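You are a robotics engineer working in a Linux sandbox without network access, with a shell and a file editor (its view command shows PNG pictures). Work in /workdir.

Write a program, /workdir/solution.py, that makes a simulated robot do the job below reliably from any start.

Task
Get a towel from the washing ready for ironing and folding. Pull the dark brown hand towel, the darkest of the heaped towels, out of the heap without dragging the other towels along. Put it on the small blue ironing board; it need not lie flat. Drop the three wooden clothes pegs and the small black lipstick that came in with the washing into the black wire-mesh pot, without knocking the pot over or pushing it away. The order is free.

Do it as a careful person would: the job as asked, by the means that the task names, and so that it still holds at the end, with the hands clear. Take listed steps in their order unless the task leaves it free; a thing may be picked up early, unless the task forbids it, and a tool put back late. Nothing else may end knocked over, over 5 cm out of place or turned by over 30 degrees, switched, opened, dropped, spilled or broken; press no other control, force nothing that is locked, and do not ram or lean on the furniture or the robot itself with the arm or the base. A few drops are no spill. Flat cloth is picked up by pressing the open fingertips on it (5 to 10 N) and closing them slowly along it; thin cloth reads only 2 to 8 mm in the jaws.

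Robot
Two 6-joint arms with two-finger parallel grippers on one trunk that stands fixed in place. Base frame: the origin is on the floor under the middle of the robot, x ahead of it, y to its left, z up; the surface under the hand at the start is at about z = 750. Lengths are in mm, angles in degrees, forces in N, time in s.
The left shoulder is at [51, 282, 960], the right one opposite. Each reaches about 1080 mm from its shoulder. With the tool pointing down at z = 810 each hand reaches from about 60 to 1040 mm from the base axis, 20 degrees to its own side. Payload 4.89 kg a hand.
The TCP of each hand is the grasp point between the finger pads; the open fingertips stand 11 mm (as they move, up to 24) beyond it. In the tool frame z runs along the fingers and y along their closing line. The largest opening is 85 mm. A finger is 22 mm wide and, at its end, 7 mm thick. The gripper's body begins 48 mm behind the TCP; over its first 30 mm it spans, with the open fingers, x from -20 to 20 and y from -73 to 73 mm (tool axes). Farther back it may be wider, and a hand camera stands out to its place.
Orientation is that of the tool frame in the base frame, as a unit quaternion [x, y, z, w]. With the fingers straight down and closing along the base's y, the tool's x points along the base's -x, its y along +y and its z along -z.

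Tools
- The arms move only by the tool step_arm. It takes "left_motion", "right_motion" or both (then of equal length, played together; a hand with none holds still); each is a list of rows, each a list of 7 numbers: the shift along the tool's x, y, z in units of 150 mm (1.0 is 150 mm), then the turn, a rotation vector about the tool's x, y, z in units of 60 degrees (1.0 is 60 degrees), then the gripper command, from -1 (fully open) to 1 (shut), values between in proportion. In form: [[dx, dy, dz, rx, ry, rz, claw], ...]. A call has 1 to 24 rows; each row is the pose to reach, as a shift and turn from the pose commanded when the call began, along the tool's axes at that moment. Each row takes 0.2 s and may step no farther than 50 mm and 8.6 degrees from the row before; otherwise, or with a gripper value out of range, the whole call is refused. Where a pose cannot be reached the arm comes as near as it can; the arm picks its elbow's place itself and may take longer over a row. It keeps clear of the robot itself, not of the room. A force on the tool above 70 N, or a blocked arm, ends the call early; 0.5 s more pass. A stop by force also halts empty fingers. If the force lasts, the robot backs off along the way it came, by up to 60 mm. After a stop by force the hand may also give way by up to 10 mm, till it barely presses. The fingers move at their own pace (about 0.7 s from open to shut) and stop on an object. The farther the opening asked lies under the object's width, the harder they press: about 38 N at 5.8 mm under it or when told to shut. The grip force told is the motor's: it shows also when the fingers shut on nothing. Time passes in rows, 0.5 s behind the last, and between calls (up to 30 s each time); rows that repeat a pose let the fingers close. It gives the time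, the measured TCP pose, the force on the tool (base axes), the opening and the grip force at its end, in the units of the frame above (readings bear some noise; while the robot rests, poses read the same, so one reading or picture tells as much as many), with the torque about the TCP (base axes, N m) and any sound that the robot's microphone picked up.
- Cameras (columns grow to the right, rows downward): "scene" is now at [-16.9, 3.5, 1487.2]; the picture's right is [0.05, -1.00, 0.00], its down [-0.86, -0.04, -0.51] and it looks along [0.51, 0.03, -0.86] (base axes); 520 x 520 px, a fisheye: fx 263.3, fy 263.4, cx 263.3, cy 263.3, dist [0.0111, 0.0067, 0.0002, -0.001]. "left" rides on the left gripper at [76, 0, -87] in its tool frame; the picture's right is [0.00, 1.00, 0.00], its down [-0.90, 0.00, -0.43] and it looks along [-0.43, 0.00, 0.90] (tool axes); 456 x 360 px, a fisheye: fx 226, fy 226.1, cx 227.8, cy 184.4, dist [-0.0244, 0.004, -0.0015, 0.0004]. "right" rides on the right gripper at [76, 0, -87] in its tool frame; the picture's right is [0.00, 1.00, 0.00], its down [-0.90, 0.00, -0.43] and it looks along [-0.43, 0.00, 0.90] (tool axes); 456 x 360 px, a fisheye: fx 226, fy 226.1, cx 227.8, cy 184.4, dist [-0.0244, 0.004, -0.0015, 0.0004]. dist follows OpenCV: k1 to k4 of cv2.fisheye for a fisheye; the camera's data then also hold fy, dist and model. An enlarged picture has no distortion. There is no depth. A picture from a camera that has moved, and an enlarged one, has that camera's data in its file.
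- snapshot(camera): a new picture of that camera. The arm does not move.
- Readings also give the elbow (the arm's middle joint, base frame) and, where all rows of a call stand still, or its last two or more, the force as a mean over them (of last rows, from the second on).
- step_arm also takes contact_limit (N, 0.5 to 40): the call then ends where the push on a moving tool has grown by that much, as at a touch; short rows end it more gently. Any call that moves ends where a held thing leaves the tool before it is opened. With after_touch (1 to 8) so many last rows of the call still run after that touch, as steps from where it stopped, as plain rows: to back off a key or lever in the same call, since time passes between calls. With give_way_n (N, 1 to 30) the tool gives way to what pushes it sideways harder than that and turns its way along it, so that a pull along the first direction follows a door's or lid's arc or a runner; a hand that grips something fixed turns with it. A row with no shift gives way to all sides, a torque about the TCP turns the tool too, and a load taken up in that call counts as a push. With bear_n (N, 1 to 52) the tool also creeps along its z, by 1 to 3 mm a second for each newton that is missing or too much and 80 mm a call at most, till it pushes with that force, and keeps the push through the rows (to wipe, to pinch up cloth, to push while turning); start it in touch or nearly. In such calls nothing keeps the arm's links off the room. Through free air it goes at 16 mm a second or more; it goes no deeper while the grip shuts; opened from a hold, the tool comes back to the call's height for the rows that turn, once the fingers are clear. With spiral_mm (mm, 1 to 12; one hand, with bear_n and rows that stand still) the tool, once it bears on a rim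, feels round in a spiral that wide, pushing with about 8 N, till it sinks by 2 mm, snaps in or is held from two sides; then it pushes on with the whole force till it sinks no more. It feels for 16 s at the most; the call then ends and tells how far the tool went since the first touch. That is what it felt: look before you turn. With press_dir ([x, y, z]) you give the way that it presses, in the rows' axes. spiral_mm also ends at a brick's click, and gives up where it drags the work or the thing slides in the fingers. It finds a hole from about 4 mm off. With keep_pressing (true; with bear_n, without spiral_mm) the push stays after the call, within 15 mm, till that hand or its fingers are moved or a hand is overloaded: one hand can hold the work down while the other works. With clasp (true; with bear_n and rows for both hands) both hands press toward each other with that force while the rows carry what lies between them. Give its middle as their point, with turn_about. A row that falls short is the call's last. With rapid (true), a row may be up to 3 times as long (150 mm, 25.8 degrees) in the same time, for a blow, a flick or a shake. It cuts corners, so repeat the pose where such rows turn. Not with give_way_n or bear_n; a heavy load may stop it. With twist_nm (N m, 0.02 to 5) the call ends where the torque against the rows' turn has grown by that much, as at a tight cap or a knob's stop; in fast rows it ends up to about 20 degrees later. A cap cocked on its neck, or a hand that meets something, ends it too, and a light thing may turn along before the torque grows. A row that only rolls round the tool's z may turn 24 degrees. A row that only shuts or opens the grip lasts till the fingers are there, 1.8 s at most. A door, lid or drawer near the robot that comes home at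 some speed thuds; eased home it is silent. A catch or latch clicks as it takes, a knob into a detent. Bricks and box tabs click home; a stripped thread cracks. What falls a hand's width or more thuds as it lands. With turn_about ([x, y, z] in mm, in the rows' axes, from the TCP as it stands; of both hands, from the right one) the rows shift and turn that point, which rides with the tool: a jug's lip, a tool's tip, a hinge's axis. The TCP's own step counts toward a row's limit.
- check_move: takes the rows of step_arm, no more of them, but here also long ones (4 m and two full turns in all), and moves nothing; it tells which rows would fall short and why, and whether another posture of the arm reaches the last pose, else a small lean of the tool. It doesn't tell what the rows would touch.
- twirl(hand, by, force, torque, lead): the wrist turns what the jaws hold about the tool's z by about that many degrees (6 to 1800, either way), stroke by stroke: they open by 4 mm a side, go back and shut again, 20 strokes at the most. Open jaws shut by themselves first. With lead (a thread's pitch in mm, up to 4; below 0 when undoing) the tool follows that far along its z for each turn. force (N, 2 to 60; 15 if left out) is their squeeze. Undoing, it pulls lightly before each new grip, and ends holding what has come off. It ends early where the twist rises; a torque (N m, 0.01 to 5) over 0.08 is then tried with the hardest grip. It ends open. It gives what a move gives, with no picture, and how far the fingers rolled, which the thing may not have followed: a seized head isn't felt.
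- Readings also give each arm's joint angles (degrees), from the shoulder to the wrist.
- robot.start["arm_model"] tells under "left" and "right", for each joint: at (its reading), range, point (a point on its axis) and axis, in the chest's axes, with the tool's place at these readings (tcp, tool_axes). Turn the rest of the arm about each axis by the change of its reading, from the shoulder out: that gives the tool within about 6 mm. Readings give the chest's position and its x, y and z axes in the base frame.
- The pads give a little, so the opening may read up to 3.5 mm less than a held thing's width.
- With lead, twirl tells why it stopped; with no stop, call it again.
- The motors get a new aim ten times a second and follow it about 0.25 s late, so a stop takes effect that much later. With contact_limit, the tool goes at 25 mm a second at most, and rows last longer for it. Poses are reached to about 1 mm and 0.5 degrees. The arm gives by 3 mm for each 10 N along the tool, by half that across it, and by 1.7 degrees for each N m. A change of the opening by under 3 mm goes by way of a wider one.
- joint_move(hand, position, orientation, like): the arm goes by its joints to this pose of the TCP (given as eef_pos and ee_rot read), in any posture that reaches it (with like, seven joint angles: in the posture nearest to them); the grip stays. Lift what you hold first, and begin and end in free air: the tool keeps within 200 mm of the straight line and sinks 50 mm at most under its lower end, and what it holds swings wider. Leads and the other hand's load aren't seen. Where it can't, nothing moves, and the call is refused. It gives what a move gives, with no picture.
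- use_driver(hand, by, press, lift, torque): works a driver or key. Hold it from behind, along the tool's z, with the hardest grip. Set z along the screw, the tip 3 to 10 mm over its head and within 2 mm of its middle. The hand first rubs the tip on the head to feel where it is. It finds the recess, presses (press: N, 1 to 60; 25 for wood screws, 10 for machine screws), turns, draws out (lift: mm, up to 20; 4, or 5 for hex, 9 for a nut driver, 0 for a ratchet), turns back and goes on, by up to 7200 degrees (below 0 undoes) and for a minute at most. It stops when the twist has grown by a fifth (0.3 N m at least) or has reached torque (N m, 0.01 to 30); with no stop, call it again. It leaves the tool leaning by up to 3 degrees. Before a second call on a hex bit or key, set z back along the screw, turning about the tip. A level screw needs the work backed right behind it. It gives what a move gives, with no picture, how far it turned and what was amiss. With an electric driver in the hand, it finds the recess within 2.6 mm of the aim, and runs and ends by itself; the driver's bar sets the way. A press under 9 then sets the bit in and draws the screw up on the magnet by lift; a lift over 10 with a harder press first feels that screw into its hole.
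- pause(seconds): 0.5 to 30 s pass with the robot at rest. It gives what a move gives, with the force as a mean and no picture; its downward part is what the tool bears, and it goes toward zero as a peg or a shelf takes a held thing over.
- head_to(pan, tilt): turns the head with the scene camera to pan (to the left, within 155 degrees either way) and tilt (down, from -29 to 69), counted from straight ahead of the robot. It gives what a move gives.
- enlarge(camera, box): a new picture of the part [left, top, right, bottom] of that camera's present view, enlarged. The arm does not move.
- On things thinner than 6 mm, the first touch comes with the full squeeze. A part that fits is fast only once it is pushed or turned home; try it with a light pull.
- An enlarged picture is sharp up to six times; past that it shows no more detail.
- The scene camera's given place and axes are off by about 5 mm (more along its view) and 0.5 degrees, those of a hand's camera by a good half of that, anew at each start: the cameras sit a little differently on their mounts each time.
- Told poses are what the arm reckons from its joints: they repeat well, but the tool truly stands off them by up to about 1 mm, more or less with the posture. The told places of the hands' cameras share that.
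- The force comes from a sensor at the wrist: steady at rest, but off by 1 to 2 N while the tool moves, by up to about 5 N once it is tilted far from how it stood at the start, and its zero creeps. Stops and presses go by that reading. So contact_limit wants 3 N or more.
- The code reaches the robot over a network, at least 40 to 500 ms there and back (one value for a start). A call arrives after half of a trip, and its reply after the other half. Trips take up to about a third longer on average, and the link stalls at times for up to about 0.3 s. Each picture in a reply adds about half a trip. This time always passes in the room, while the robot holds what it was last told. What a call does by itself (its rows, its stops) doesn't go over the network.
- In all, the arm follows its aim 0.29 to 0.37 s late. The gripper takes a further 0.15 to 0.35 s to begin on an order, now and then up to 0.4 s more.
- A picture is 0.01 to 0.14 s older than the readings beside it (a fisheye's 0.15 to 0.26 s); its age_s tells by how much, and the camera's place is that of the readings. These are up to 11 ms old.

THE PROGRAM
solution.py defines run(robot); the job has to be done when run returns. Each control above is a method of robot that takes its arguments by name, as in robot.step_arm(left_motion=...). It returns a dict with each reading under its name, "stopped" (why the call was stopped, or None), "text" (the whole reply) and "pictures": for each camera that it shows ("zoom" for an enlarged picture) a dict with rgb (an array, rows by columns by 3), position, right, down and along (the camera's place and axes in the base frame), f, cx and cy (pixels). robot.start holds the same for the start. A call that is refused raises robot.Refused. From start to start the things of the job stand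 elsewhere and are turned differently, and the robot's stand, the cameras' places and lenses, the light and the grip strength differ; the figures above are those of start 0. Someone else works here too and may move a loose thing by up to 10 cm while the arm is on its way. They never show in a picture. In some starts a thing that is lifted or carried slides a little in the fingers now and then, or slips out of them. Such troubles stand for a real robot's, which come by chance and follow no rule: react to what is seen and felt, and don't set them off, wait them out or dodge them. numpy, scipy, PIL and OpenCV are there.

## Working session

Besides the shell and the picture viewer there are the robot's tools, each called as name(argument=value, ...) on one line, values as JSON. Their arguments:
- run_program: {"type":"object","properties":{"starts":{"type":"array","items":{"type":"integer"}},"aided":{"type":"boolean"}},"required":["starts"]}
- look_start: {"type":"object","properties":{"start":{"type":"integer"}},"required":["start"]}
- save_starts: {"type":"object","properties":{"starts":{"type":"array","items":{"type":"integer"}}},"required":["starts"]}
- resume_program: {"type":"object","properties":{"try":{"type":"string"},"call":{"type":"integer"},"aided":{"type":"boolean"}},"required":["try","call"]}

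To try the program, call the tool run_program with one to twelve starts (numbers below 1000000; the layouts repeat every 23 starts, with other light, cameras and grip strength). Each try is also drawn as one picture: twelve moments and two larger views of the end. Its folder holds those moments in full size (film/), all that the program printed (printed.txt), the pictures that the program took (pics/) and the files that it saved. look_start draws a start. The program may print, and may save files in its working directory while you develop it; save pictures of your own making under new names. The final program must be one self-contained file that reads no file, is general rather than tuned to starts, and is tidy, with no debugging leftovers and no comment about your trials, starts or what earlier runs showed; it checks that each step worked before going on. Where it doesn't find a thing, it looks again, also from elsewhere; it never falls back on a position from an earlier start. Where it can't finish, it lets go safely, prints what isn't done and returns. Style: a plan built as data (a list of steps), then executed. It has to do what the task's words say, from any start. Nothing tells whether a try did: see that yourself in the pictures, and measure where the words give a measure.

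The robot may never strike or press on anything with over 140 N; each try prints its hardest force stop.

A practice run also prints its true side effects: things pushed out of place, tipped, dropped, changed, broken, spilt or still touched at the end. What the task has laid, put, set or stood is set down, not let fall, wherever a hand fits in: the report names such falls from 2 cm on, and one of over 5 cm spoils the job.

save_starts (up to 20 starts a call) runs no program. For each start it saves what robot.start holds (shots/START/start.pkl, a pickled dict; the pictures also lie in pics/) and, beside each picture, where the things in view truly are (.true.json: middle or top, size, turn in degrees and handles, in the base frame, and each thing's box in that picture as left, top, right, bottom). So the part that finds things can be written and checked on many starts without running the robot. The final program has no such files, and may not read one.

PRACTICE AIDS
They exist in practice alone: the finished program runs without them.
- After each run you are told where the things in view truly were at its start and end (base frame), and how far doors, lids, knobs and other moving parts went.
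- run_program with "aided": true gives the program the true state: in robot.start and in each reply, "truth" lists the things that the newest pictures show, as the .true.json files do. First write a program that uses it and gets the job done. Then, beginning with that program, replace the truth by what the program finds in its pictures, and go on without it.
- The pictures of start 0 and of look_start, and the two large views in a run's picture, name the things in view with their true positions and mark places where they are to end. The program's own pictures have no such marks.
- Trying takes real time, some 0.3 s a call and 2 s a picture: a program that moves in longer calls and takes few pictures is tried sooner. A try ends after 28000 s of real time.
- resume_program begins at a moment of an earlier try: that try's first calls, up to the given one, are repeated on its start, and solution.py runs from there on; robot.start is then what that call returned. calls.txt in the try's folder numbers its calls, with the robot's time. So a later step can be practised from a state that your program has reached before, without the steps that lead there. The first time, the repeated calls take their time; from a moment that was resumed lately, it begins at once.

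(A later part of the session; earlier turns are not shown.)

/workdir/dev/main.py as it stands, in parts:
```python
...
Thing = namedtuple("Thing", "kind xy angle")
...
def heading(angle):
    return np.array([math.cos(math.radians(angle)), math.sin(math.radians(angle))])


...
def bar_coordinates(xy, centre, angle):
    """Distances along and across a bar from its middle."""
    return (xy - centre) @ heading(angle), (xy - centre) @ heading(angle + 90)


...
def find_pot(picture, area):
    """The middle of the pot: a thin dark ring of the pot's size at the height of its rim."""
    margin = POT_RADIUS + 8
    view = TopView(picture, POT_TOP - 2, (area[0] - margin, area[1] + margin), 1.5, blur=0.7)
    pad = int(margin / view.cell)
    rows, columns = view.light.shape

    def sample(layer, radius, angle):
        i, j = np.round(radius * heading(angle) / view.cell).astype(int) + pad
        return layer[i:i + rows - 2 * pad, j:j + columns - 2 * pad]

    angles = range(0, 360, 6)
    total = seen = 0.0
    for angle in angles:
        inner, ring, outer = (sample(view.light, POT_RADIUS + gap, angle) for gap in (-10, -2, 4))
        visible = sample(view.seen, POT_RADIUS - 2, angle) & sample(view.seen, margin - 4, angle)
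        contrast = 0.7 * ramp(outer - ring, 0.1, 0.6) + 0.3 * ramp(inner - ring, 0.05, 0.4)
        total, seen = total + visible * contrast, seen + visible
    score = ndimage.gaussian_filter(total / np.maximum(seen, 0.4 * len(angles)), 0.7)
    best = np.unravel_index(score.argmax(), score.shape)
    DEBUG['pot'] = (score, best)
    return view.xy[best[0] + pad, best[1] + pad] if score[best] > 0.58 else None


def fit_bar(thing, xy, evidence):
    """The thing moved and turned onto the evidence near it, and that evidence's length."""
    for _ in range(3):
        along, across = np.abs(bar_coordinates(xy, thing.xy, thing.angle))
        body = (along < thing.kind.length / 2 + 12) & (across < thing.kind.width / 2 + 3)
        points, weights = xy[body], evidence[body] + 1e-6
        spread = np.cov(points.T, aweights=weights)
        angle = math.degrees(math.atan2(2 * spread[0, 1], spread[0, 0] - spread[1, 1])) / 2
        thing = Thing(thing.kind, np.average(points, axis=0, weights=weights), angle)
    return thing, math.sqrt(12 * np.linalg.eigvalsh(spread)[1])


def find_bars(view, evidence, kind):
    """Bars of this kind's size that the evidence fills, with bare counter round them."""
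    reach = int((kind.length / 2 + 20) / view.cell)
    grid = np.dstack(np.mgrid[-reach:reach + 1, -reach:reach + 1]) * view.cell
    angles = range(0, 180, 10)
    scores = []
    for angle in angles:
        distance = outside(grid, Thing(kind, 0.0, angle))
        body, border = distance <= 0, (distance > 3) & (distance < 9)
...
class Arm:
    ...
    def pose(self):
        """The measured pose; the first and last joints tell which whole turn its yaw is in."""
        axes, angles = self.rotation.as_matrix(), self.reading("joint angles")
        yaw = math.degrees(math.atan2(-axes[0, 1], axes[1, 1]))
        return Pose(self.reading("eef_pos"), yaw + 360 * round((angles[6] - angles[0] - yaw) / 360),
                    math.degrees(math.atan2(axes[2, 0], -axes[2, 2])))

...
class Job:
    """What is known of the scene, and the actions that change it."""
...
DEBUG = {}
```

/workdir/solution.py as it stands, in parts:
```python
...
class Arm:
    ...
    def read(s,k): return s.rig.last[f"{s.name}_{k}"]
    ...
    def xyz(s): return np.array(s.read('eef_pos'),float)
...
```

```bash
        """Move through these poses in straight lines; returns why the robot stopped, or None."""
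        poses, last = [], self.pose
        for goal in way:
            strides = max(np.linalg.norm(goal.xyz - last.xyz) / stride,
                          math.hypot(goal.yaw - last.yaw, goal.tilt - last.tilt) / 7)
            poses += between(last, goal, math.ceil(strides))
            last = goal
        poses.append(last)
        for first in range(0, len(poses), 16):
            here, to_tool = self.reading("eef_pos"), self.rotation.inv()
            stopped = self.play([(to_tool.apply(pose.xyz - here),
                                  (to_tool * orientation(pose)).as_rotvec(degrees=True),
                                  self.opening) for pose in poses[first:first + 16]], **options)
            if stopped:
                return stopped
        return None

    def go(self, *way, **options):
        """Move, and make sure that the hand has arrived with whatever it held."""
        stopped = self.move(*way, **options)
        if self.source is not None and not self.holding:
            raise Setback("it slipped out of the fingers")
        if stopped or np.linalg.norm(self.pose.xyz - way[-1].xyz) > 10:
            raise Setback(f"the {self.name} hand did not get there ({stopped or 'fell short'})")

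    def travel(self, goal):
        """Go to a pose by way of a height that clears the pot."""
        self.go(*(at_height(pose, max(pose.xyz[2], TRAVEL_Z)) for pose in (self.pose, goal)), goal)

    def lower(self, goal, stride):
        """Move toward a pose until the hand touches something; returns whether it did."""
        return self.move(goal, stride=stride, contact_limit=4) is not None

    def grip(self, *openings, **options):
        """Take the fingers through these openings with the hand at rest."""
        self.opening = float(openings[-1])
        self.play([(np.zeros(3), np.zeros(3), float(opening)) for opening in openings], **options)

    def release(self, opening):
        self.source = None
        self.grip(opening)

    def put_back(self):
        """Set down what the hand holds where it was taken, and open the fingers."""
        if self.holding:
            height = max(self.pose.xyz[2], TRAVEL_Z)
            self.move(at_height(self.pose, height), at_height(self.source, height),
                      at_height(self.source, TRAVEL_Z))
            self.lower(self.source, stride=5)
        if self.opening == 0:
            self.release(max(36.0, self.reading("finger_gap") + 16))

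    def park(self):
        """Take the hand out of the scene camera's view of the counter."""
        if np.linalg.norm(self.pose.xyz - PARKED[self.name].xyz) > 10:
            self.travel(PARKED[self.name])

    def look(self):
        """A picture of the hand camera, with its place corrected and the fingers masked."""
        picture = self.rig.snapshot(self.name)
        tcp, rotation, gap = self.reading("eef_pos"), self.rotation, self.reading("finger_gap")
        if self.source is None and gap > 20:
            self.camera_offsets.append(finger_offset(picture, tcp, rotation, gap))
        if self.camera_offsets:
            correction = rotation.apply([0.0, np.median(self.camera_offsets), 0.0])
            picture["position"] = picture["position"] + correction
        parts = finger_parts(gap)
        if self.holding:
            parts.append(list(itertools.product((-50, 50), (-gap / 2, gap / 2), (10, 26))))
        return masked(picture, [tcp + rotation.apply(part) for part in parts])


# ---------------------------------------------------------------- the job

class Job:
    """What is known of the scene, and the actions that change it."""

    def __init__(self, robot):
        self.rig = Rig(robot)
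        self.left, self.right = self.arms = Arm(self.rig, "left"), Arm(self.rig, "right")
        self.room = self.board = self.pot = self.towels = None
        self.things = []            # the small things seen outside the pot
        self.mirages = []           # what the scene camera showed and a closer look did not
        self.tried = []             # the grasps that have not led to the pot
        self.dropped = Counter()
        self.clear_round_pot = False

    # Looking

    def survey(self):
        """Take the hands out of the way and see where everything is."""
        self.park()
        picture = self.see_board()
        self.towels = find_towels(picture, BOARD_TOP, self.room.towel_area)
        picture = self.rig.enlarge(picture, self.room.counter)
        self.pot = find_pot(picture, self.room.counter)
        self.things = [thing for thing in self.small_things(picture, self.room.counter)
                       if all(apart(thing.xy, mirage.xy) > 15 for mirage in self.mirages)]

    def see_board(self):
        """A scene picture; the board's outline is taken from it unless something covers it."""
        for pan in (0.0, -20.0, 20.0):
            if self.board is None:
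                self.rig.call("head_to", pan=pan, tilt=HEAD_TILT)
            picture = self.rig.snapshot("scene")
            board = find_board(picture)
            if self.board is None and board is not None:
                self.room, self.board = Room(board), board
            if self.board is not None:
                if board is not None and abs(board.area / self.board.area - 1) < 0.05:
                    self.board = board
                return picture
        raise Setback("the ironing board is not to be seen")

    def small_things(self, picture, area):
        return [thing for thing in find_small_things(picture, area, self.pot)
                if self.room.trolley_distance(thing.xy) > 50]

    def can_take(self, arm, pose):
        """Whether the arm reaches this pose with its wrist and hand clear of the trolley."""
        joints = arm.joint_places(pose)
        if joints is None:
            return False
        hand = pose.xyz + orientation(pose).apply(hand_points(FULL_OPENING))
        return (self.room.trolley_distance(joints[:, :2]).min() > 85
                and self.room.trolley_distance(hand[:, :2]).min() > 25)

    def search(self, arm, area, find, name):
        """Look with a hand camera from several places over the area until find succeeds."""
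        low, high = area
        for x, y in itertools.product(np.linspace(low[0] + 200, high[0] - 220, 2),
                                      np.linspace(high[1] - 220, low[1] + 200, 3)):
            pose = Pose(np.array([x, y, SEARCH_Z]), 0.0, 0.0)
            if self.can_take(arm, pose):
                arm.opening = FULL_OPENING
                arm.travel(pose)
                found = find(arm.look(), area)
                if found is not None:
                    return found
        raise Setback(f"no {name} is to be seen")

    def locate_pot(self):
        if self.pot is None:
            self.pot = self.search(self.left, self.room.counter, find_pot, "pot")

    # The small things

    def stow(self, kind):
        """Take the handiest thing of this kind to the pot."""
        def of_kind(things):
            return [thing for thing in things if thing.kind == kind] or None

        self.locate_pot()
        self.take_to_pot(of_kind(self.things) or self.search(
            self.left, self.room.counter,
            lambda picture, area: of_kind(self.small_things(picture, area)), kind.name))
        self.survey()

    def stowed(self, kind, number):
        """Whether so many were dropped into the pot, and no more than the rest lie outside."""
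        lying = sum(thing.kind == kind for thing in self.things)
        return min(self.dropped[kind], WANTED[kind] - lying) >= number

    def inspect_pot(self):
        """Look from above at the counter behind the pot, which is hidden from the head."""
        self.locate_pot()
        # With the fingers on the robot's side of the camera, they hide nothing behind the pot.
        views = [Pose(np.append(self.pot - 60 * heading(yaw + 180), SEARCH_Z), yaw, 0.0)
                 for yaw in (0.0, 45.0, 90.0, 135.0, -90.0)]
        view = next((pose for pose in views if self.can_take(self.left, pose)), None)
        if view is None:
            raise Setback("the hand cannot get above the pot")
        self.left.opening = FULL_OPENING
        self.left.travel(view)
        strays = self.small_things(self.left.look(), around(self.pot, 220))
        self.clear_round_pot = not strays
        if strays:
            self.take_to_pot(strays)
            self.survey()

    def take_to_pot(self, things):
        grasp = self.close_in(self.plan_grasp(things, self.arms))
        self.tried.append(grasp)
        self.pick_up(grasp)
        self.drop_in_pot(grasp)
        self.tried.pop()

    def plan_grasp(self, things, arms):
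        """The safest grasp of any of these things, by the first of the arms that has one."""
        options = []
        for thing in things:
            neighbours = [other for other in self.things if 8 < apart(other.xy, thing.xy) < 130]
            options += [(thing, *option)
                        for option in grasp_options(thing, neighbours, self.pot, self.board)]
        for arm in arms:
            grasps, present = [], arm.pose
            for thing, cost, pose, opening in options:
                bearing = arm.bearing(pose.xyz)
                pose = pose._replace(yaw=(pose.yaw - bearing + 180) % 360 - 180 + bearing)
                cost += abs(pose.yaw - present.yaw) / 900
                cost += 1.5 * sum(alike(pose, grasp.pose) for grasp in self.tried)
                grasps.append(Grasp(cost, arm, thing, pose, opening))
            barred = set()
            for grasp in sorted(grasps, key=lambda grasp: grasp.cost):
                posture = (id(grasp.thing), grasp.pose.yaw, grasp.pose.tilt)
                if posture not in barred and all(
                        self.can_take(arm, pose)
                        for pose in (grasp.pose, at_height(grasp.pose, TRAVEL_Z))):
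                    return grasp
                barred.add(posture)
        raise Setback("no hand has a safe way to grip it")

    def close_in(self, grasp):
        """Come down over the thing by stages, and plan the grasp anew from each picture."""
        arm = grasp.arm
        for other in self.arms:
            if other is not arm:
                other.park()
        for height in (TRAVEL_Z, LOOK_Z, LOOK_Z, LOOK_Z):
            arm.opening = grasp.opening
            arm.travel(at_height(grasp.pose, height))
            picture = arm.look()
            pot = find_pot(picture, around(self.pot, 120))
            self.pot = self.pot if pot is None else pot
            self.things = self.small_things(picture, around(grasp.thing.xy, 190))
            same = [thing for thing in self.things if thing.kind == grasp.thing.kind]
            if not same:
                self.mirages.append(grasp.thing)
                self.tried.append(grasp)
                raise Setback("it is not where it was seen")
            grasp = self.plan_grasp([min(same, key=lambda one: apart(one.xy, grasp.thing.xy))],
                                    [arm])
            if height == LOOK_Z and alike(grasp.pose, arm.pose):
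                return grasp
        raise Setback("it does not stay in one place")

    def pick_up(self, grasp):
        """Feel for the counter with the fingers astride the thing, shut them and lift."""
        arm, pose, width = grasp.arm, grasp.pose, grasp.thing.kind.width
        arm.opening = grasp.opening
        arm.go(at_height(pose, LOOK_Z))
        touched = (arm.lower(shifted(pose, (0, 0, 18)), stride=5)
                   or arm.lower(shifted(pose, (0, 0, -8)), stride=2.5))
        if not touched or arm.pose.xyz[2] > pose.xyz[2] + 5:
            raise Setback("the fingers did not come down on the counter beside it")
        arm.go(shifted(arm.pose, (0, 0, fingertip(width) - fingertip(grasp.opening) + 0.8)))
        arm.grip(0)
        if not 0.35 * width < arm.reading("finger_gap") < 1.5 * width:
            raise Setback("the fingers did not shut on it")
        arm.source = arm.pose
        arm.go(shifted(arm.pose, (0, 0, 30)), stride=10)

    def drop_pose(self, grasp):
        """The pose that holds the thing steeply in the pot's mouth, the fingers over the rim."""
        turn = orientation(Pose(None, DROP_YAW, DROP_TILT))
        along = (grasp.pose.xyz[:2] - grasp.thing.xy) @ heading(grasp.pose.yaw)
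        along += GRIP_DEPTH * math.sin(math.radians(-grasp.pose.tilt))
        xy = self.pot + 3 * heading(DROP_YAW) - turn.apply([along, 0, GRIP_DEPTH])[:2]
        z = POT_TOP + 5 - turn.apply([0, 0, GRIP_DEPTH])[2]
        return Pose(np.append(xy, z), DROP_YAW, DROP_TILT)

    def drop_in_pot(self, grasp):
        """Find the pot's rim with the hand camera, lower the thing into it and let go."""
        arm = grasp.arm
        above, aside = np.array([0, 0, 60.0]), np.append(65 * heading(DROP_YAW), 60.0)
        for _ in range(4):
            arm.travel(shifted(self.drop_pose(grasp), aside))
            if self.correct_pot(arm) > 30:
                continue
            arm.go(shifted(self.drop_pose(grasp), above))
            arm.go(self.drop_pose(grasp), stride=10, contact_limit=5)
            if self.correct_pot(arm) < 8:
                arm.release(34.0)
                self.dropped[grasp.thing.kind] += 1
                arm.go(shifted(arm.pose, np.append(30 * heading(DROP_YAW), 75.0)))
                return
        raise Setback("the pot does not stay in one place")

    def correct_pot(self, arm):
        """Find the pot anew with the hand camera; returns how far off it was."""
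        pot = find_pot(arm.look(), around(self.pot, 130))
        if pot is None:
            raise Setback("the pot is not where it was seen")
        error, self.pot = apart(pot, self.pot), pot
        return error

    # The towel

    def move_towel(self):
        self.left.park()
        self.pinch_towel(self.right)
        self.draw_towel_out(self.right)
        self.see_board()
        self.lay_towel(self.right)
        self.survey()

    def towel_on_board(self):
        if self.towels is None:
            return False
        places = self.towels.view.xy[self.towels.dark]
        return (self.board.distance(places.mean(axis=0)) < -60
                and np.mean(self.board.distance(places) < 25) > 0.85)

    def pinch_towel(self, arm):
        """Press the open fingertips on a free part of the dark towel and close them slowly."""
        find = partial(find_towels, z=TABLE_Z + 25)
        towels = self.towels or self.search(
            arm, self.room.towel_area, lambda picture, area: find(picture, area=area), "dark towel")
        xy, _ = choose_pinch(towels)
        arm.opening = PINCH_OPENING
        arm.travel(arm.reaching(xy + 40 * heading(arm.bearing(xy)), HEAP_TOP + 70))
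        towels = find(arm.look(), area=around(xy, 260))
        if towels is None:
            raise Setback("the dark towel is not where it was seen")
        xy, yaw = choose_pinch(towels)
        pose = arm.reaching(xy, HEAP_TOP, yaw)
        arm.go(at_height(pose, HEAP_TOP + 20), pose)
        if not arm.lower(at_height(pose, TABLE_Z + 5), stride=5):
            raise Setback("the fingers met no cloth")
        arm.grip(PINCH_OPENING, *np.linspace(PINCH_OPENING, 0, 11), 0, 0, 0, bear_n=7)
        arm.source = arm.pose
        if not arm.holding:
            raise Setback("the fingers caught no cloth")

    def draw_towel_out(self, arm):
        """Pull upward, so that the towels lying on it roll back instead of coming along."""
        xy, z = arm.pose.xyz[:2], arm.pose.xyz[2]
        top = arm.reaching(xy - (0, 20), max(z, BOARD_TOP) + TOWEL_HANG + 35)
        arm.go(between(arm.pose, top, 3)[0]._replace(tilt=arm.pose.tilt), top, stride=15)

    def lay_towel(self, arm):
        """Stand the towel's lower end on the board and lay the rest down along the board."""
        start, end = self.board.middle + (-45, -105), self.board.middle + (-35, 55)
        arm.go(arm.reaching(start, BOARD_TOP + TOWEL_HANG + 35), stride=30)
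        low = arm.reaching(end, BOARD_TOP + 120)
        arm.go(arm.reaching(start, BOARD_TOP + TOWEL_HANG - 50), low, stride=20)
        arm.lower(at_height(low, BOARD_TOP + 20), stride=5)
        arm.move(shifted(arm.pose, (0, 0, 8)))
        arm.release(PINCH_OPENING)
        arm.go(low, arm.reaching(end, BOARD_TOP + 180), stride=25)

    # Ending and recovering

    def park(self):
        for arm in reversed(self.arms):
            arm.park()

    def hands_clear(self):
        return all(not arm.holding and arm.pose.xyz[2] > SEARCH_Z + 50 for arm in self.arms)

    def recover(self):
        """After a setback: put back whatever is held, and take a fresh look."""
        for action in (self.left.put_back, self.right.put_back, self.survey):
            with suppress(Setback):
                action()


def make_plan(job):
    """The small things go first, so that the towel cannot cover or sweep them."""
    return [
        Step("get an overview", job.survey, lambda: job.room is not None, 2, essential=True),
        *(Step(f"drop {kind.name} {number} of {count} into the pot",
               partial(job.stow, kind), partial(job.stowed, kind, number), 5)
          for kind, count in WANTED.items() for number in range(1, count + 1)),
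        Step("make sure that nothing lies behind the pot",
             job.inspect_pot, lambda: job.clear_round_pot, 3),
        Step("put the dark towel on the ironing board", job.move_towel, job.towel_on_board, 5),
        Step("take the hands clear", job.park, job.hands_clear, 2),
    ]


def execute(plan, recover):
    """Work at each step until its check holds; returns the goals that do not hold at the end."""
    for step in plan:
        for _ in range(step.tries):
            if step.done():
                break
            try:
                step.action()
            except Setback as setback:
                print(f"Setback in the step to {step.goal}: {setback}.")
                recover()
        if step.essential and not step.done():
            break
    return [step.goal for step in plan if not step.done()]


def run(robot):
    job = Job(robot)
    undone = execute(make_plan(job), job.recover)
    print("Not done: " + "; ".join(undone) + "." if undone else "The job is done.")


DEBUG = {}
EOF
cat > dev/t4.py <<'EOF'
import sys,time; sys.path.insert(0,'dev')
from main import *
from t3 import small_truth, second
import pickle
class FR:
    def __init__(s,start): s.start=start
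    class Refused(Exception): pass
for r in ['006_start0','006_start4','006_start7']:
    D=pickle.load(open(f'runs/{r}/data.pkl','rb'))
    st=pickle.load(open(f'shots/{r.split("start")[1]}/start.pkl','rb'))
    rig=Rig(FR(st)); arms={n:Arm(rig,n) for n in('left','right')}
    tp=np.array([t['centre'][:2] for t in D[0]['truth'] if 'pot' in t['name']][0])
    for i,d in enumerate(D):
        if d['cam']=='scene' or d['tag'] not in('high','low','overpot','inpot','after'): continue
        arm=arms[d['cam']]; rig.readings.update(d['state']); rig.snapshot=lambda c:masked(d['pic'])
        arm.source=arm.pose if d['tag'] in('overpot','inpot') else None
        pic=arm.look(); t0=time.time()
        pot=find_pot(pic,around(tp,130)); sc,best=DEBUG['pot']
        line=f"{r} {i} {d['tag']} off {arm.camera_offsets[-1]:.1f} pot {None if pot is None else (pot-tp).round()} {sc[best]:.2f} {second(sc,best):.2f}"
        if d['tag'] in('high','low'):
            DEBUG['bars']=[]
            th=find_small_things(pic,around(arm.pose.xyz,190),tp if pot is None else pot)
            T=small_truth(d['truth'])
            for u in th:
                c=min(T,key=lambda t:apart(t[1],u.xy)); e=bar_coordinates(u.xy,c[1],c[2])
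                line+=f" | {u.kind.name[:3]} {e[0]:.1f} {e[1]:.1f} {(u.angle-c[2]+90)%180-90:.0f}"
            line+=' '+str([b[3:] for b in DEBUG['bars']])
        print(line,f'{time.time()-t0:.2f}s')
EOF
python dev/t4.py 2>&1 | sed 's/np.float64//g' | cut -c1-220
```

```text
006_start0 4 high off -5.2 pot None 0.00 0.00 | clo -8.4 0.2 1 | lip -0.5 0.9 4 [(0.66, 61, (1.0)), (0.93, 57, (0.99))] 0.12s
006_start0 5 low off -5.1 pot None 0.00 0.00 | clo -7.4 -0.2 1 | lip -1.9 1.0 10 [(0.65, 67, (0.96)), (0.83, 64, (0.91))] 0.11s
006_start0 8 overpot off -5.1 pot None 0.15 0.13 0.01s
006_start0 9 inpot off -5.1 pot [1. 1.] 0.96 0.17 0.01s
006_start0 11 after off -4.8 pot [-0.  1.] 0.68 0.35 0.01s
006_start0 12 high off -4.8 pot [-0.  2.] 0.83 0.27 | clo -4.6 -0.2 0 | lip 2.5 0.5 -1 [(0.75, 62, (1.0)), (0.46, 92, (0.0)), (0.9, 57, (0.88))] 0.11s
006_start0 13 low off -5.2 pot None 0.48 0.40 | clo -4.4 -0.5 -0 [(0.81, 68, (0.95)), (0.51, 78, (0.14)), (0.49, 68, (0.0)), (0.48, 85, (0.31)), (0.6, 49, (0.43)), (0.59, 40, (0.0)), (0.48, 43, (0.02))] 0.11s
006_start0 16 overpot off -5.2 pot None 0.15 0.12 0.01s
006_start0 17 inpot off -5.2 pot [-0.  1.] 0.96 0.17 0.01s
006_start0 19 after off -4.7 pot [1. 1.] 0.79 0.32 0.01s
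006_start0 20 high off 0.8 pot [-4. -0.] 0.89 0.32 | clo -2.8 1.0 -1 [(0.76, 63, (1.0))] 0.11s
006_start0 21 low off -4.3 pot None 0.43 0.26 | clo -4.2 0.9 0 [(0.79, 69, (0.92)), (0.82, 77, (0.46)), (0.8, 78, (0.52))] 0.11s
006_start0 24 overpot off -4.3 pot None 0.14 0.13 0.01s
006_start0 25 inpot off -4.3 pot [1. 1.] 0.96 0.17 0.01s
006_start0 27 after off -5.0 pot [1. 1.] 0.80 0.34 0.01s
006_start0 28 high off -4.7 pot None 0.57 0.21 | lip 0.1 1.5 -0 [(0.57, 91, (0.0)), (0.49, 76, (0.16)), (0.85, 55, (1.0)), (0.59, 67, (0.23)), (0.51, 52, (0.35))] 0.11s
006_start0 29 low off -4.8 pot None 0.01 0.00 | lip 1.3 2.4 -2 [(0.6, 88, (0.0)), (0.55, 68, (0.23)), (0.5, 68, (0.2)), (0.48, 90, (0.36)), (0.46, 74, (0.16)), (0.9, 56, (0.98)), (0.58, 71, (0.09)), (0.51, 36, (0.0)), (0
006_start0 32 overpot off -4.8 pot None 0.15 0.13 0.01s
006_start0 33 inpot off -4.8 pot [1. 1.] 0.97 0.17 0.01s
006_start0 35 after off -5.1 pot [-0.  1.] 0.76 0.46 0.01s
006_start4 4 high off -0.5 pot None 0.07 0.07 | clo -2.1 1.2 -1 | clo -5.5 1.5 0 [(0.83, 69, (1.0)), (0.74, 63, (0.98)), (0.58, 86, (0.01))] 0.11s
006_start4 5 low off -0.8 pot None 0.00 0.00 | clo 0.4 -0.0 1 | clo -6.3 0.8 -0 [(0.8, 67, (0.76)), (0.74, 65, (0.95)), (0.5, 82, (0.14))] 0.11s
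006_start4 8 overpot off -0.8 pot None 0.14 0.14 0.01s
006_start4 9 inpot off -0.8 pot [-0. -0.] 0.97 0.19 0.01s
006_start4 11 after off -0.7 pot [-0.  1.] 0.65 0.33 0.01s
006_start4 12 high off -1.6 pot None 0.46 0.43 | clo -6.3 -0.7 -0 | clo -3.5 -1.0 -1 [(0.75, 66, (0.99)), (0.74, 65, (1.0))] 0.11s
006_start4 13 low off -1.7 pot None 0.00 0.00 | clo -6.3 -0.8 0 | clo -4.3 -0.5 -1 [(0.76, 71, (0.99)), (0.75, 67, (0.96)), (0.85, 78, (0.65)), (0.83, 77, (0.58)), (0.63, 72, (0.39)), (0.5, 64, (0.48))] 0.11s
006_start4 16 overpot off -1.7 pot None 0.13 0.13 0.01s
006_start4 17 inpot off -1.7 pot [-0. -0.] 0.98 0.20 0.01s
006_start4 19 after off -1.2 pot [-0.  1.] 0.66 0.35 0.01s
006_start4 20 high off -0.8 pot [ 38. -38.] 0.59 0.32 | clo -6.8 0.9 -0 | lip 1.2 2.7 0 [(0.65, 62, (0.98)), (0.92, 53, (0.75))] 0.11s
006_start4 21 low off -0.8 pot None 0.20 0.13 | clo -9.0 0.3 -1 [(0.61, 62, (0.91)), (0.67, 76, (0.46)), (0.58, 79, (0.44)), (0.53, 74, (0.27))] 0.11s
006_start4 24 overpot off -0.8 pot None 0.14 0.13 0.01s
006_start4 25 inpot off -0.8 pot [-0.  1.] 0.98 0.21 0.01s
006_start4 27 after off -1.2 pot [-0.  1.] 0.66 0.32 0.01s
006_start4 28 high off -0.9 pot [2. 1.] 0.82 0.32 | lip -0.8 2.0 1 [(0.88, 52, (0.97))] 0.11s
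006_start4 29 low off -1.3 pot None 0.47 0.35 | lip -1.4 1.9 -1 [(0.91, 55, (0.98)), (0.58, 44, (0.02))] 0.11s
006_start4 32 overpot off -1.3 pot None 0.14 0.13 0.01s
006_start4 33 inpot off -1.3 pot [-0.  1.] 0.98 0.21 0.01s
006_start4 35 after off -0.8 pot [-0.  1.] 0.64 0.43 0.01s
006_start7 4 high off -0.9 pot None 0.51 0.24 | clo -3.8 0.1 -0 | clo -4.5 -0.8 -1 [(0.8, 64, (0.81)), (0.74, 64, (0.83)), (0.52, 68, (0.37)), (0.67, 72, (0.42)), (0.64, 37, (0.5)), (0.55, 72, (0.52)), (0.47, 82, (0.43))
006_start7 5 low off -0.8 pot None 0.00 0.00 | clo -4.9 -0.7 -0 | clo 1.9 0.1 -2 [(0.74, 66, (0.81)), (0.68, 60, (0.68)), (0.58, 36, (0.38))] 0.12s
006_start7 8 overpot off -0.8 pot None 0.49 0.16 0.01s
006_start7 9 inpot off -0.8 pot [ 1. -0.] 0.97 0.27 0.01s
006_start7 11 after off -1.4 pot [-0.  1.] 0.63 0.39 0.01s
006_start7 12 high off -0.9 pot None 0.50 0.29 | clo -2.8 -1.0 -0 | clo -4.2 -0.6 -1 [(0.77, 65, (0.86)), (0.76, 63, (0.83)), (0.56, 74, (0.05)), (0.66, 75, (0.35)), (0.61, 75, (0.12)), (0.51, 74, (0.37))] 0.12s
006_start7 13 low off -0.9 pot None 0.00 0.00 | clo -5.0 -0.3 -0 [(0.78, 67, (0.74))] 0.12s
006_start7 16 overpot off -0.9 pot None 0.50 0.16 0.01s
006_start7 17 inpot off -0.9 pot [ 1. -0.] 0.97 0.32 0.01s
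006_start7 19 after off -1.3 pot [-0.  1.] 0.62 0.44 0.01s
006_start7 20 high off -1.0 pot None 0.00 0.00 | clo -9.9 1.2 0 [(0.59, 59, (0.97)), (0.58, 91, (0.0)), (0.53, 68, (0.22)), (0.57, 55, (0.44)), (0.49, 47, (0.17))] 0.12s
006_start7 21 low off -1.3 pot None 0.00 0.00 | clo -8.2 1.1 -0 [(0.63, 61, (0.94)), (0.62, 90, (0.0)), (0.58, 72, (0.2)), (0.46, 84, (0.0)), (0.46, 91, (0.43)), (0.79, 53, (0.23)), (0.61, 42, (0.42)), (0.47, 41, (0.33))
006_start7 24 overpot off -1.3 pot None 0.17 0.14 0.01s
006_start7 25 inpot off -1.3 pot [ 1. -0.] 0.98 0.21 0.01s
006_start7 27 after off -1.4 pot [-0.  1.] 0.68 0.37 0.01s
006_start7 28 high off -1.0 pot [-2. -2.] 0.83 0.31 | lip 1.1 -1.2 0 [(0.48, 40, (0.58)), (0.88, 54, (0.99))] 0.12s
006_start7 29 low off -1.3 pot None 0.38 0.26 | lip -2.4 -2.0 3 [(0.86, 60, (0.92))] 0.12s
006_start7 32 overpot off -1.3 pot None 0.15 0.14 0.01s
006_start7 33 inpot off -1.3 pot [1. 1.] 0.97 0.22 0.01s
006_start7 35 after off -1.3 pot [-0.  2.] 0.69 0.39 0.01s
```

```bash
cd /workdir; python - <<'E'
s=open('dev/main.py').read()
old=s[s.index('def fit_bar'):s.index('def find_bars')]
new='''def fit_bar(thing, xy, evidence):
    """The thing moved and turned onto the evidence near it, and that evidence's length."""
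    for _ in range(3):
        along, across = np.abs(bar_coordinates(xy, thing.xy, thing.angle))
        body = (along < thing.kind.length / 2 + 14) & (across < thing.kind.width / 2 + 3)
        points, weights = xy[body], evidence[body] + 1e-6
        spread = np.cov(points.T, aweights=weights)
        angle = math.degrees(math.atan2(2 * spread[0, 1], spread[0, 0] - spread[1, 1])) / 2
        centre = np.average(points, axis=0, weights=weights)
        ends = np.percentile((points[weights >= weights.max() / 2] - centre) @ heading(angle),
                             [1, 99])
        thing = Thing(thing.kind, centre + ends.mean() * heading(angle), angle)
    return thing, ends[1] - ends[0]


'''
s=s.replace(old,new)
s=s.replace('''    score = ndimage.gaussian_filter(total / np.maximum(seen, 0.4 * len(angles)), 0.7)
''','''    share = seen / len(angles)
    # The less of the ring is in view, the clearer it has to be.
    score = total / len(angles) / np.maximum(share, 0.4) - 0.3 * (1 - share)
    score = ndimage.gaussian_filter(score, 0.7)
''').replace('score[best] > 0.58','score[best] > 0.56')
open('dev/main.py','w').write(s)
E
python dev/t4.py 2>&1 | sed 's/np.float64//g' | grep -v overpot | cut -c1-190
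cat > dev/tail.py <<'EOF'


# ---- development logging
import pickle as _pickle, time as _time
class _Proxy:
    def __init__(s, robot):
        s.r = robot; s.start = robot.start; s.Refused = robot.Refused; s.data = []; s.last = dict(robot.start); s.n = 0
    def __getattr__(s, name):
        f = getattr(s.r, name)
        def call(**kw):
            rep = f(**kw); s.last.update(rep); s.n += 1
            if name in ('snapshot', 'enlarge'):
                pic = list(rep['pictures'].values())[0]
                s.data.append(dict(tag=f"{kw['camera']}{'Z' if name=='enlarge' else ''}", n=s.n, cam=kw['camera'], pic=dict(pic), truth=rep.get('truth'),
                                   state={k: v for k, v in s.last.items() if k not in ('pictures', 'truth', 'text')}))
                print(f'#{s.n} pic{len(s.data)-1} {s.data[-1]["tag"]}', [(t['name'][:10], np.round(t['centre']).astype(int).tolist()) for t in (rep.get('truth') or []) if 'towel' in t['name']] if kw['camera']!='left' and name=='snapshot' else '')
            elif name == 'step_arm':
                h = 'left' if 'left_motion' in kw else 'right'; l = s.last
                print(f'#{s.n}', h[0], 't', l['time_s'], l[h+'_eef_pos'], 'F', l[h+'_ft_force'], 'gap', l[h+'_finger_gap'], 'J', np.round(l[h+'_joint angles']).astype(int).tolist(), (l['stopped'] or '')[:160])
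            return rep
        return call
def _logged(f, show):
    def g(*a, **k):
        r = f(*a, **k); print('   ', f.__name__, show(r)); return r
    g.__name__ = f.__name__
    return g
find_pot = _logged(find_pot, lambda r: (None if r is None else r.round().tolist(), round(float(DEBUG['pot'][0][DEBUG['pot'][1]]), 2)))
find_small_things = _logged(find_small_things, lambda r: [(t.kind.name[:3], t.xy.round().tolist(), round(t.angle)) for t in r])
find_board = _logged(find_board, lambda b: b and (b.low.tolist(), b.high.tolist(), round(b.area)))
find_towels = _logged(find_towels, lambda t: t and (t.view.xy[t.dark].mean(0).round().tolist(), int(t.dark.sum()*4)))
choose_pinch = _logged(choose_pinch, lambda r: r)
Job.plan_grasp = _logged(Job.plan_grasp, lambda g: (round(float(g.cost), 2), g.arm.name, g.pose.xyz.round(1).tolist(), round(g.pose.yaw), g.pose.tilt, g.opening))
_run = run
def run(robot):
    p = _Proxy(robot); t0 = _time.time()
    try: _run(p)
    finally:
        _pickle.dump(s_data := p.data, open('data.pkl', 'wb'))
        print('calls', p.n, 'sim', p.last['time_s'], 'real', round(_time.time()-t0))
EOF
cat dev/main.py dev/tail.py > solution.py; python -c "import solution"
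```

```text
006_start0 4 high off -5.2 pot None -0.30 0.00 | clo -5.3 0.2 1 | lip -2.4 0.8 4 [(0.66, 62, (1.0)), (0.93, 59, (0.98))] 0.14s
006_start0 5 low off -5.1 pot None -0.30 0.00 | clo -3.9 -0.1 1 | lip -3.8 0.6 10 [(0.65, 65, (0.97)), (0.83, 66, (0.89))] 0.13s
006_start0 9 inpot off -5.1 pot [1. 1.] 0.80 0.16 0.01s
006_start0 11 after off -4.8 pot None 0.52 0.19 0.01s
006_start0 12 high off -4.8 pot [-0.  2.] 0.83 0.27 | clo -2.6 -0.2 0 | lip 2.4 0.5 -1 [(0.75, 63, (1.0)), (0.46, 93, (0.0)), (0.9, 58, (0.88))] 0.13s
006_start0 13 low off -5.2 pot None 0.31 0.25 | clo -1.2 -0.5 -0 [(0.81, 71, (0.95)), (0.51, 83, (0.15)), (0.49, 70, (0.0)), (0.48, 93, (0.32)), (0.6, 73, (0.39)), (0.59, 73, (0.0)), (0.48, 
006_start0 17 inpot off -5.2 pot [-0.  1.] 0.80 0.16 0.01s
006_start0 19 after off -4.7 pot [1. 1.] 0.63 0.16 0.01s
006_start0 20 high off 0.8 pot [-4. -0.] 0.89 0.30 | clo -1.1 1.0 -1 [(0.76, 66, (1.0))] 0.13s
006_start0 21 low off -4.3 pot None 0.23 0.09 | clo -1.0 1.0 0 [(0.79, 72, (0.92)), (0.82, 80, (0.46)), (0.8, 75, (0.52))] 0.12s
006_start0 25 inpot off -4.3 pot [1. 1.] 0.81 0.16 0.01s
006_start0 27 after off -5.0 pot [1. 1.] 0.64 0.16 0.01s
006_start0 28 high off -4.7 pot None 0.37 0.12 | lip -0.8 1.5 -0 [(0.57, 95, (0.0)), (0.49, 81, (0.16)), (0.85, 55, (1.0)), (0.59, 62, (0.19)), (0.51, 49, (0.32))] 0.13s
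006_start0 29 low off -4.8 pot None -0.19 0.00 | lip 1.5 2.4 -2 [(0.6, 92, (0.0)), (0.55, 70, (0.22)), (0.5, 68, (0.21)), (0.48, 96, (0.37)), (0.46, 76, (0.15)), (0.9, 58, (0.98)), (0.58, 68
006_start0 33 inpot off -4.8 pot [1. 1.] 0.81 0.16 0.01s
006_start0 35 after off -5.1 pot [-0.  1.] 0.60 0.30 0.01s
006_start4 4 high off -0.5 pot None -0.09 0.00 | clo -1.1 1.2 -1 | clo -3.4 1.5 0 [(0.83, 69, (1.0)), (0.74, 64, (0.99)), (0.58, 93, (0.02))] 0.13s
006_start4 5 low off -0.8 pot None -0.30 0.00 | clo 0.7 0.0 1 | clo -2.5 0.8 -0 [(0.8, 67, (0.76)), (0.74, 67, (0.95)), (0.5, 80, (0.15))] 0.12s
006_start4 9 inpot off -0.8 pot [-0. -0.] 0.81 0.19 0.01s
006_start4 11 after off -0.7 pot None 0.49 0.19 0.01s
006_start4 12 high off -1.6 pot None 0.33 0.23 | clo -3.0 -0.7 -0 | clo -1.5 -1.1 -1 [(0.75, 68, (0.99)), (0.74, 65, (1.0))] 0.12s
006_start4 13 low off -1.7 pot None -0.30 0.00 | clo -2.7 -0.8 0 | clo -0.5 -0.5 -1 [(0.76, 74, (1.0)), (0.75, 71, (0.96)), (0.85, 78, (0.65)), (0.83, 80, (0.58)), (0.63, 78, (0.41)), (0.5, 
006_start4 17 inpot off -1.7 pot [-0. -0.] 0.82 0.20 0.01s
006_start4 19 after off -1.2 pot None 0.50 0.18 0.01s
006_start4 20 high off -0.8 pot None 0.38 0.13 | clo -5.0 0.9 -0 | lip 0.7 2.7 0 [(0.65, 61, (0.98)), (0.92, 54, (0.75))] 0.12s
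006_start4 21 low off -0.8 pot None -0.05 0.00 | clo -4.3 0.2 -1 [(0.61, 64, (0.94)), (0.67, 79, (0.44)), (0.58, 83, (0.43)), (0.53, 72, (0.27))] 0.12s
006_start4 25 inpot off -0.8 pot [-0.  1.] 0.82 0.21 0.01s
006_start4 27 after off -1.2 pot None 0.50 0.19 0.01s
006_start4 28 high off -0.9 pot [2. 1.] 0.82 0.29 | lip -0.4 2.0 1 [(0.88, 54, (0.97))] 0.12s
006_start4 29 low off -1.3 pot None 0.28 0.22 | lip -0.0 1.9 -1 [(0.91, 57, (0.98)), (0.58, 46, (0.02))] 0.12s
006_start4 33 inpot off -1.3 pot [-0.  1.] 0.83 0.21 0.01s
006_start4 35 after off -0.8 pot None 0.47 0.25 0.01s
006_start7 4 high off -0.9 pot None 0.30 0.11 | clo -0.9 0.1 -0 | clo -2.1 -0.8 -1 [(0.8, 67, (0.81)), (0.74, 65, (0.83)), (0.52, 70, (0.38)), (0.67, 82, (0.44)), (0.64, 38, (0.51)), (0.55, 
006_start7 5 low off -0.8 pot None -0.30 0.00 | clo -1.9 -0.8 -0 | clo 1.5 0.1 -2 [(0.74, 69, (0.81)), (0.68, 67, (0.67)), (0.58, 36, (0.38))] 0.12s
006_start7 9 inpot off -0.8 pot [1. 1.] 0.85 0.24 0.02s
006_start7 11 after off -1.4 pot None 0.47 0.20 0.01s
006_start7 12 high off -0.9 pot None 0.32 0.24 | clo -1.0 -1.0 -0 | clo -2.2 -0.6 -1 [(0.77, 66, (0.86)), (0.76, 63, (0.82)), (0.56, 72, (0.05)), (0.66, 77, (0.38)), (0.61, 76, (0.12)), (0.5
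006_start7 13 low off -0.9 pot None -0.30 0.00 | clo -1.6 -0.4 -0 [(0.78, 69, (0.74))] 0.12s
006_start7 17 inpot off -0.9 pot [ 1. -0.] 0.85 0.24 0.01s
006_start7 19 after off -1.3 pot None 0.46 0.25 0.01s
006_start7 20 high off -1.0 pot None -0.30 0.00 | clo -6.5 1.2 0 [(0.59, 59, (1.0)), (0.58, 94, (0.0)), (0.53, 72, (0.21)), (0.57, 67, (0.42)), (0.49, 50, (0.17))] 0.13s
006_start7 21 low off -1.3 pot None -0.30 0.00 | clo -4.1 1.1 -0 [(0.63, 64, (0.96)), (0.62, 91, (0.0)), (0.58, 76, (0.2)), (0.47, 86, (0.0)), (0.46, 99, (0.4)), (0.79, 58, (0.23)), (0.61, 5
006_start7 25 inpot off -1.3 pot [1. 1.] 0.82 0.18 0.01s
006_start7 27 after off -1.4 pot None 0.52 0.21 0.01s
006_start7 28 high off -1.0 pot [-2. -2.] 0.74 0.30 | lip 0.8 -1.2 0 [(0.48, 40, (0.58)), (0.88, 55, (0.99))] 0.12s
006_start7 29 low off -1.3 pot None 0.17 0.07 | lip -0.6 -1.9 3 [(0.86, 58, (0.93))] 0.12s
006_start7 33 inpot off -1.3 pot [1. 1.] 0.81 0.18 0.01s
006_start7 35 after off -1.3 pot None 0.53 0.22 0.01s
```

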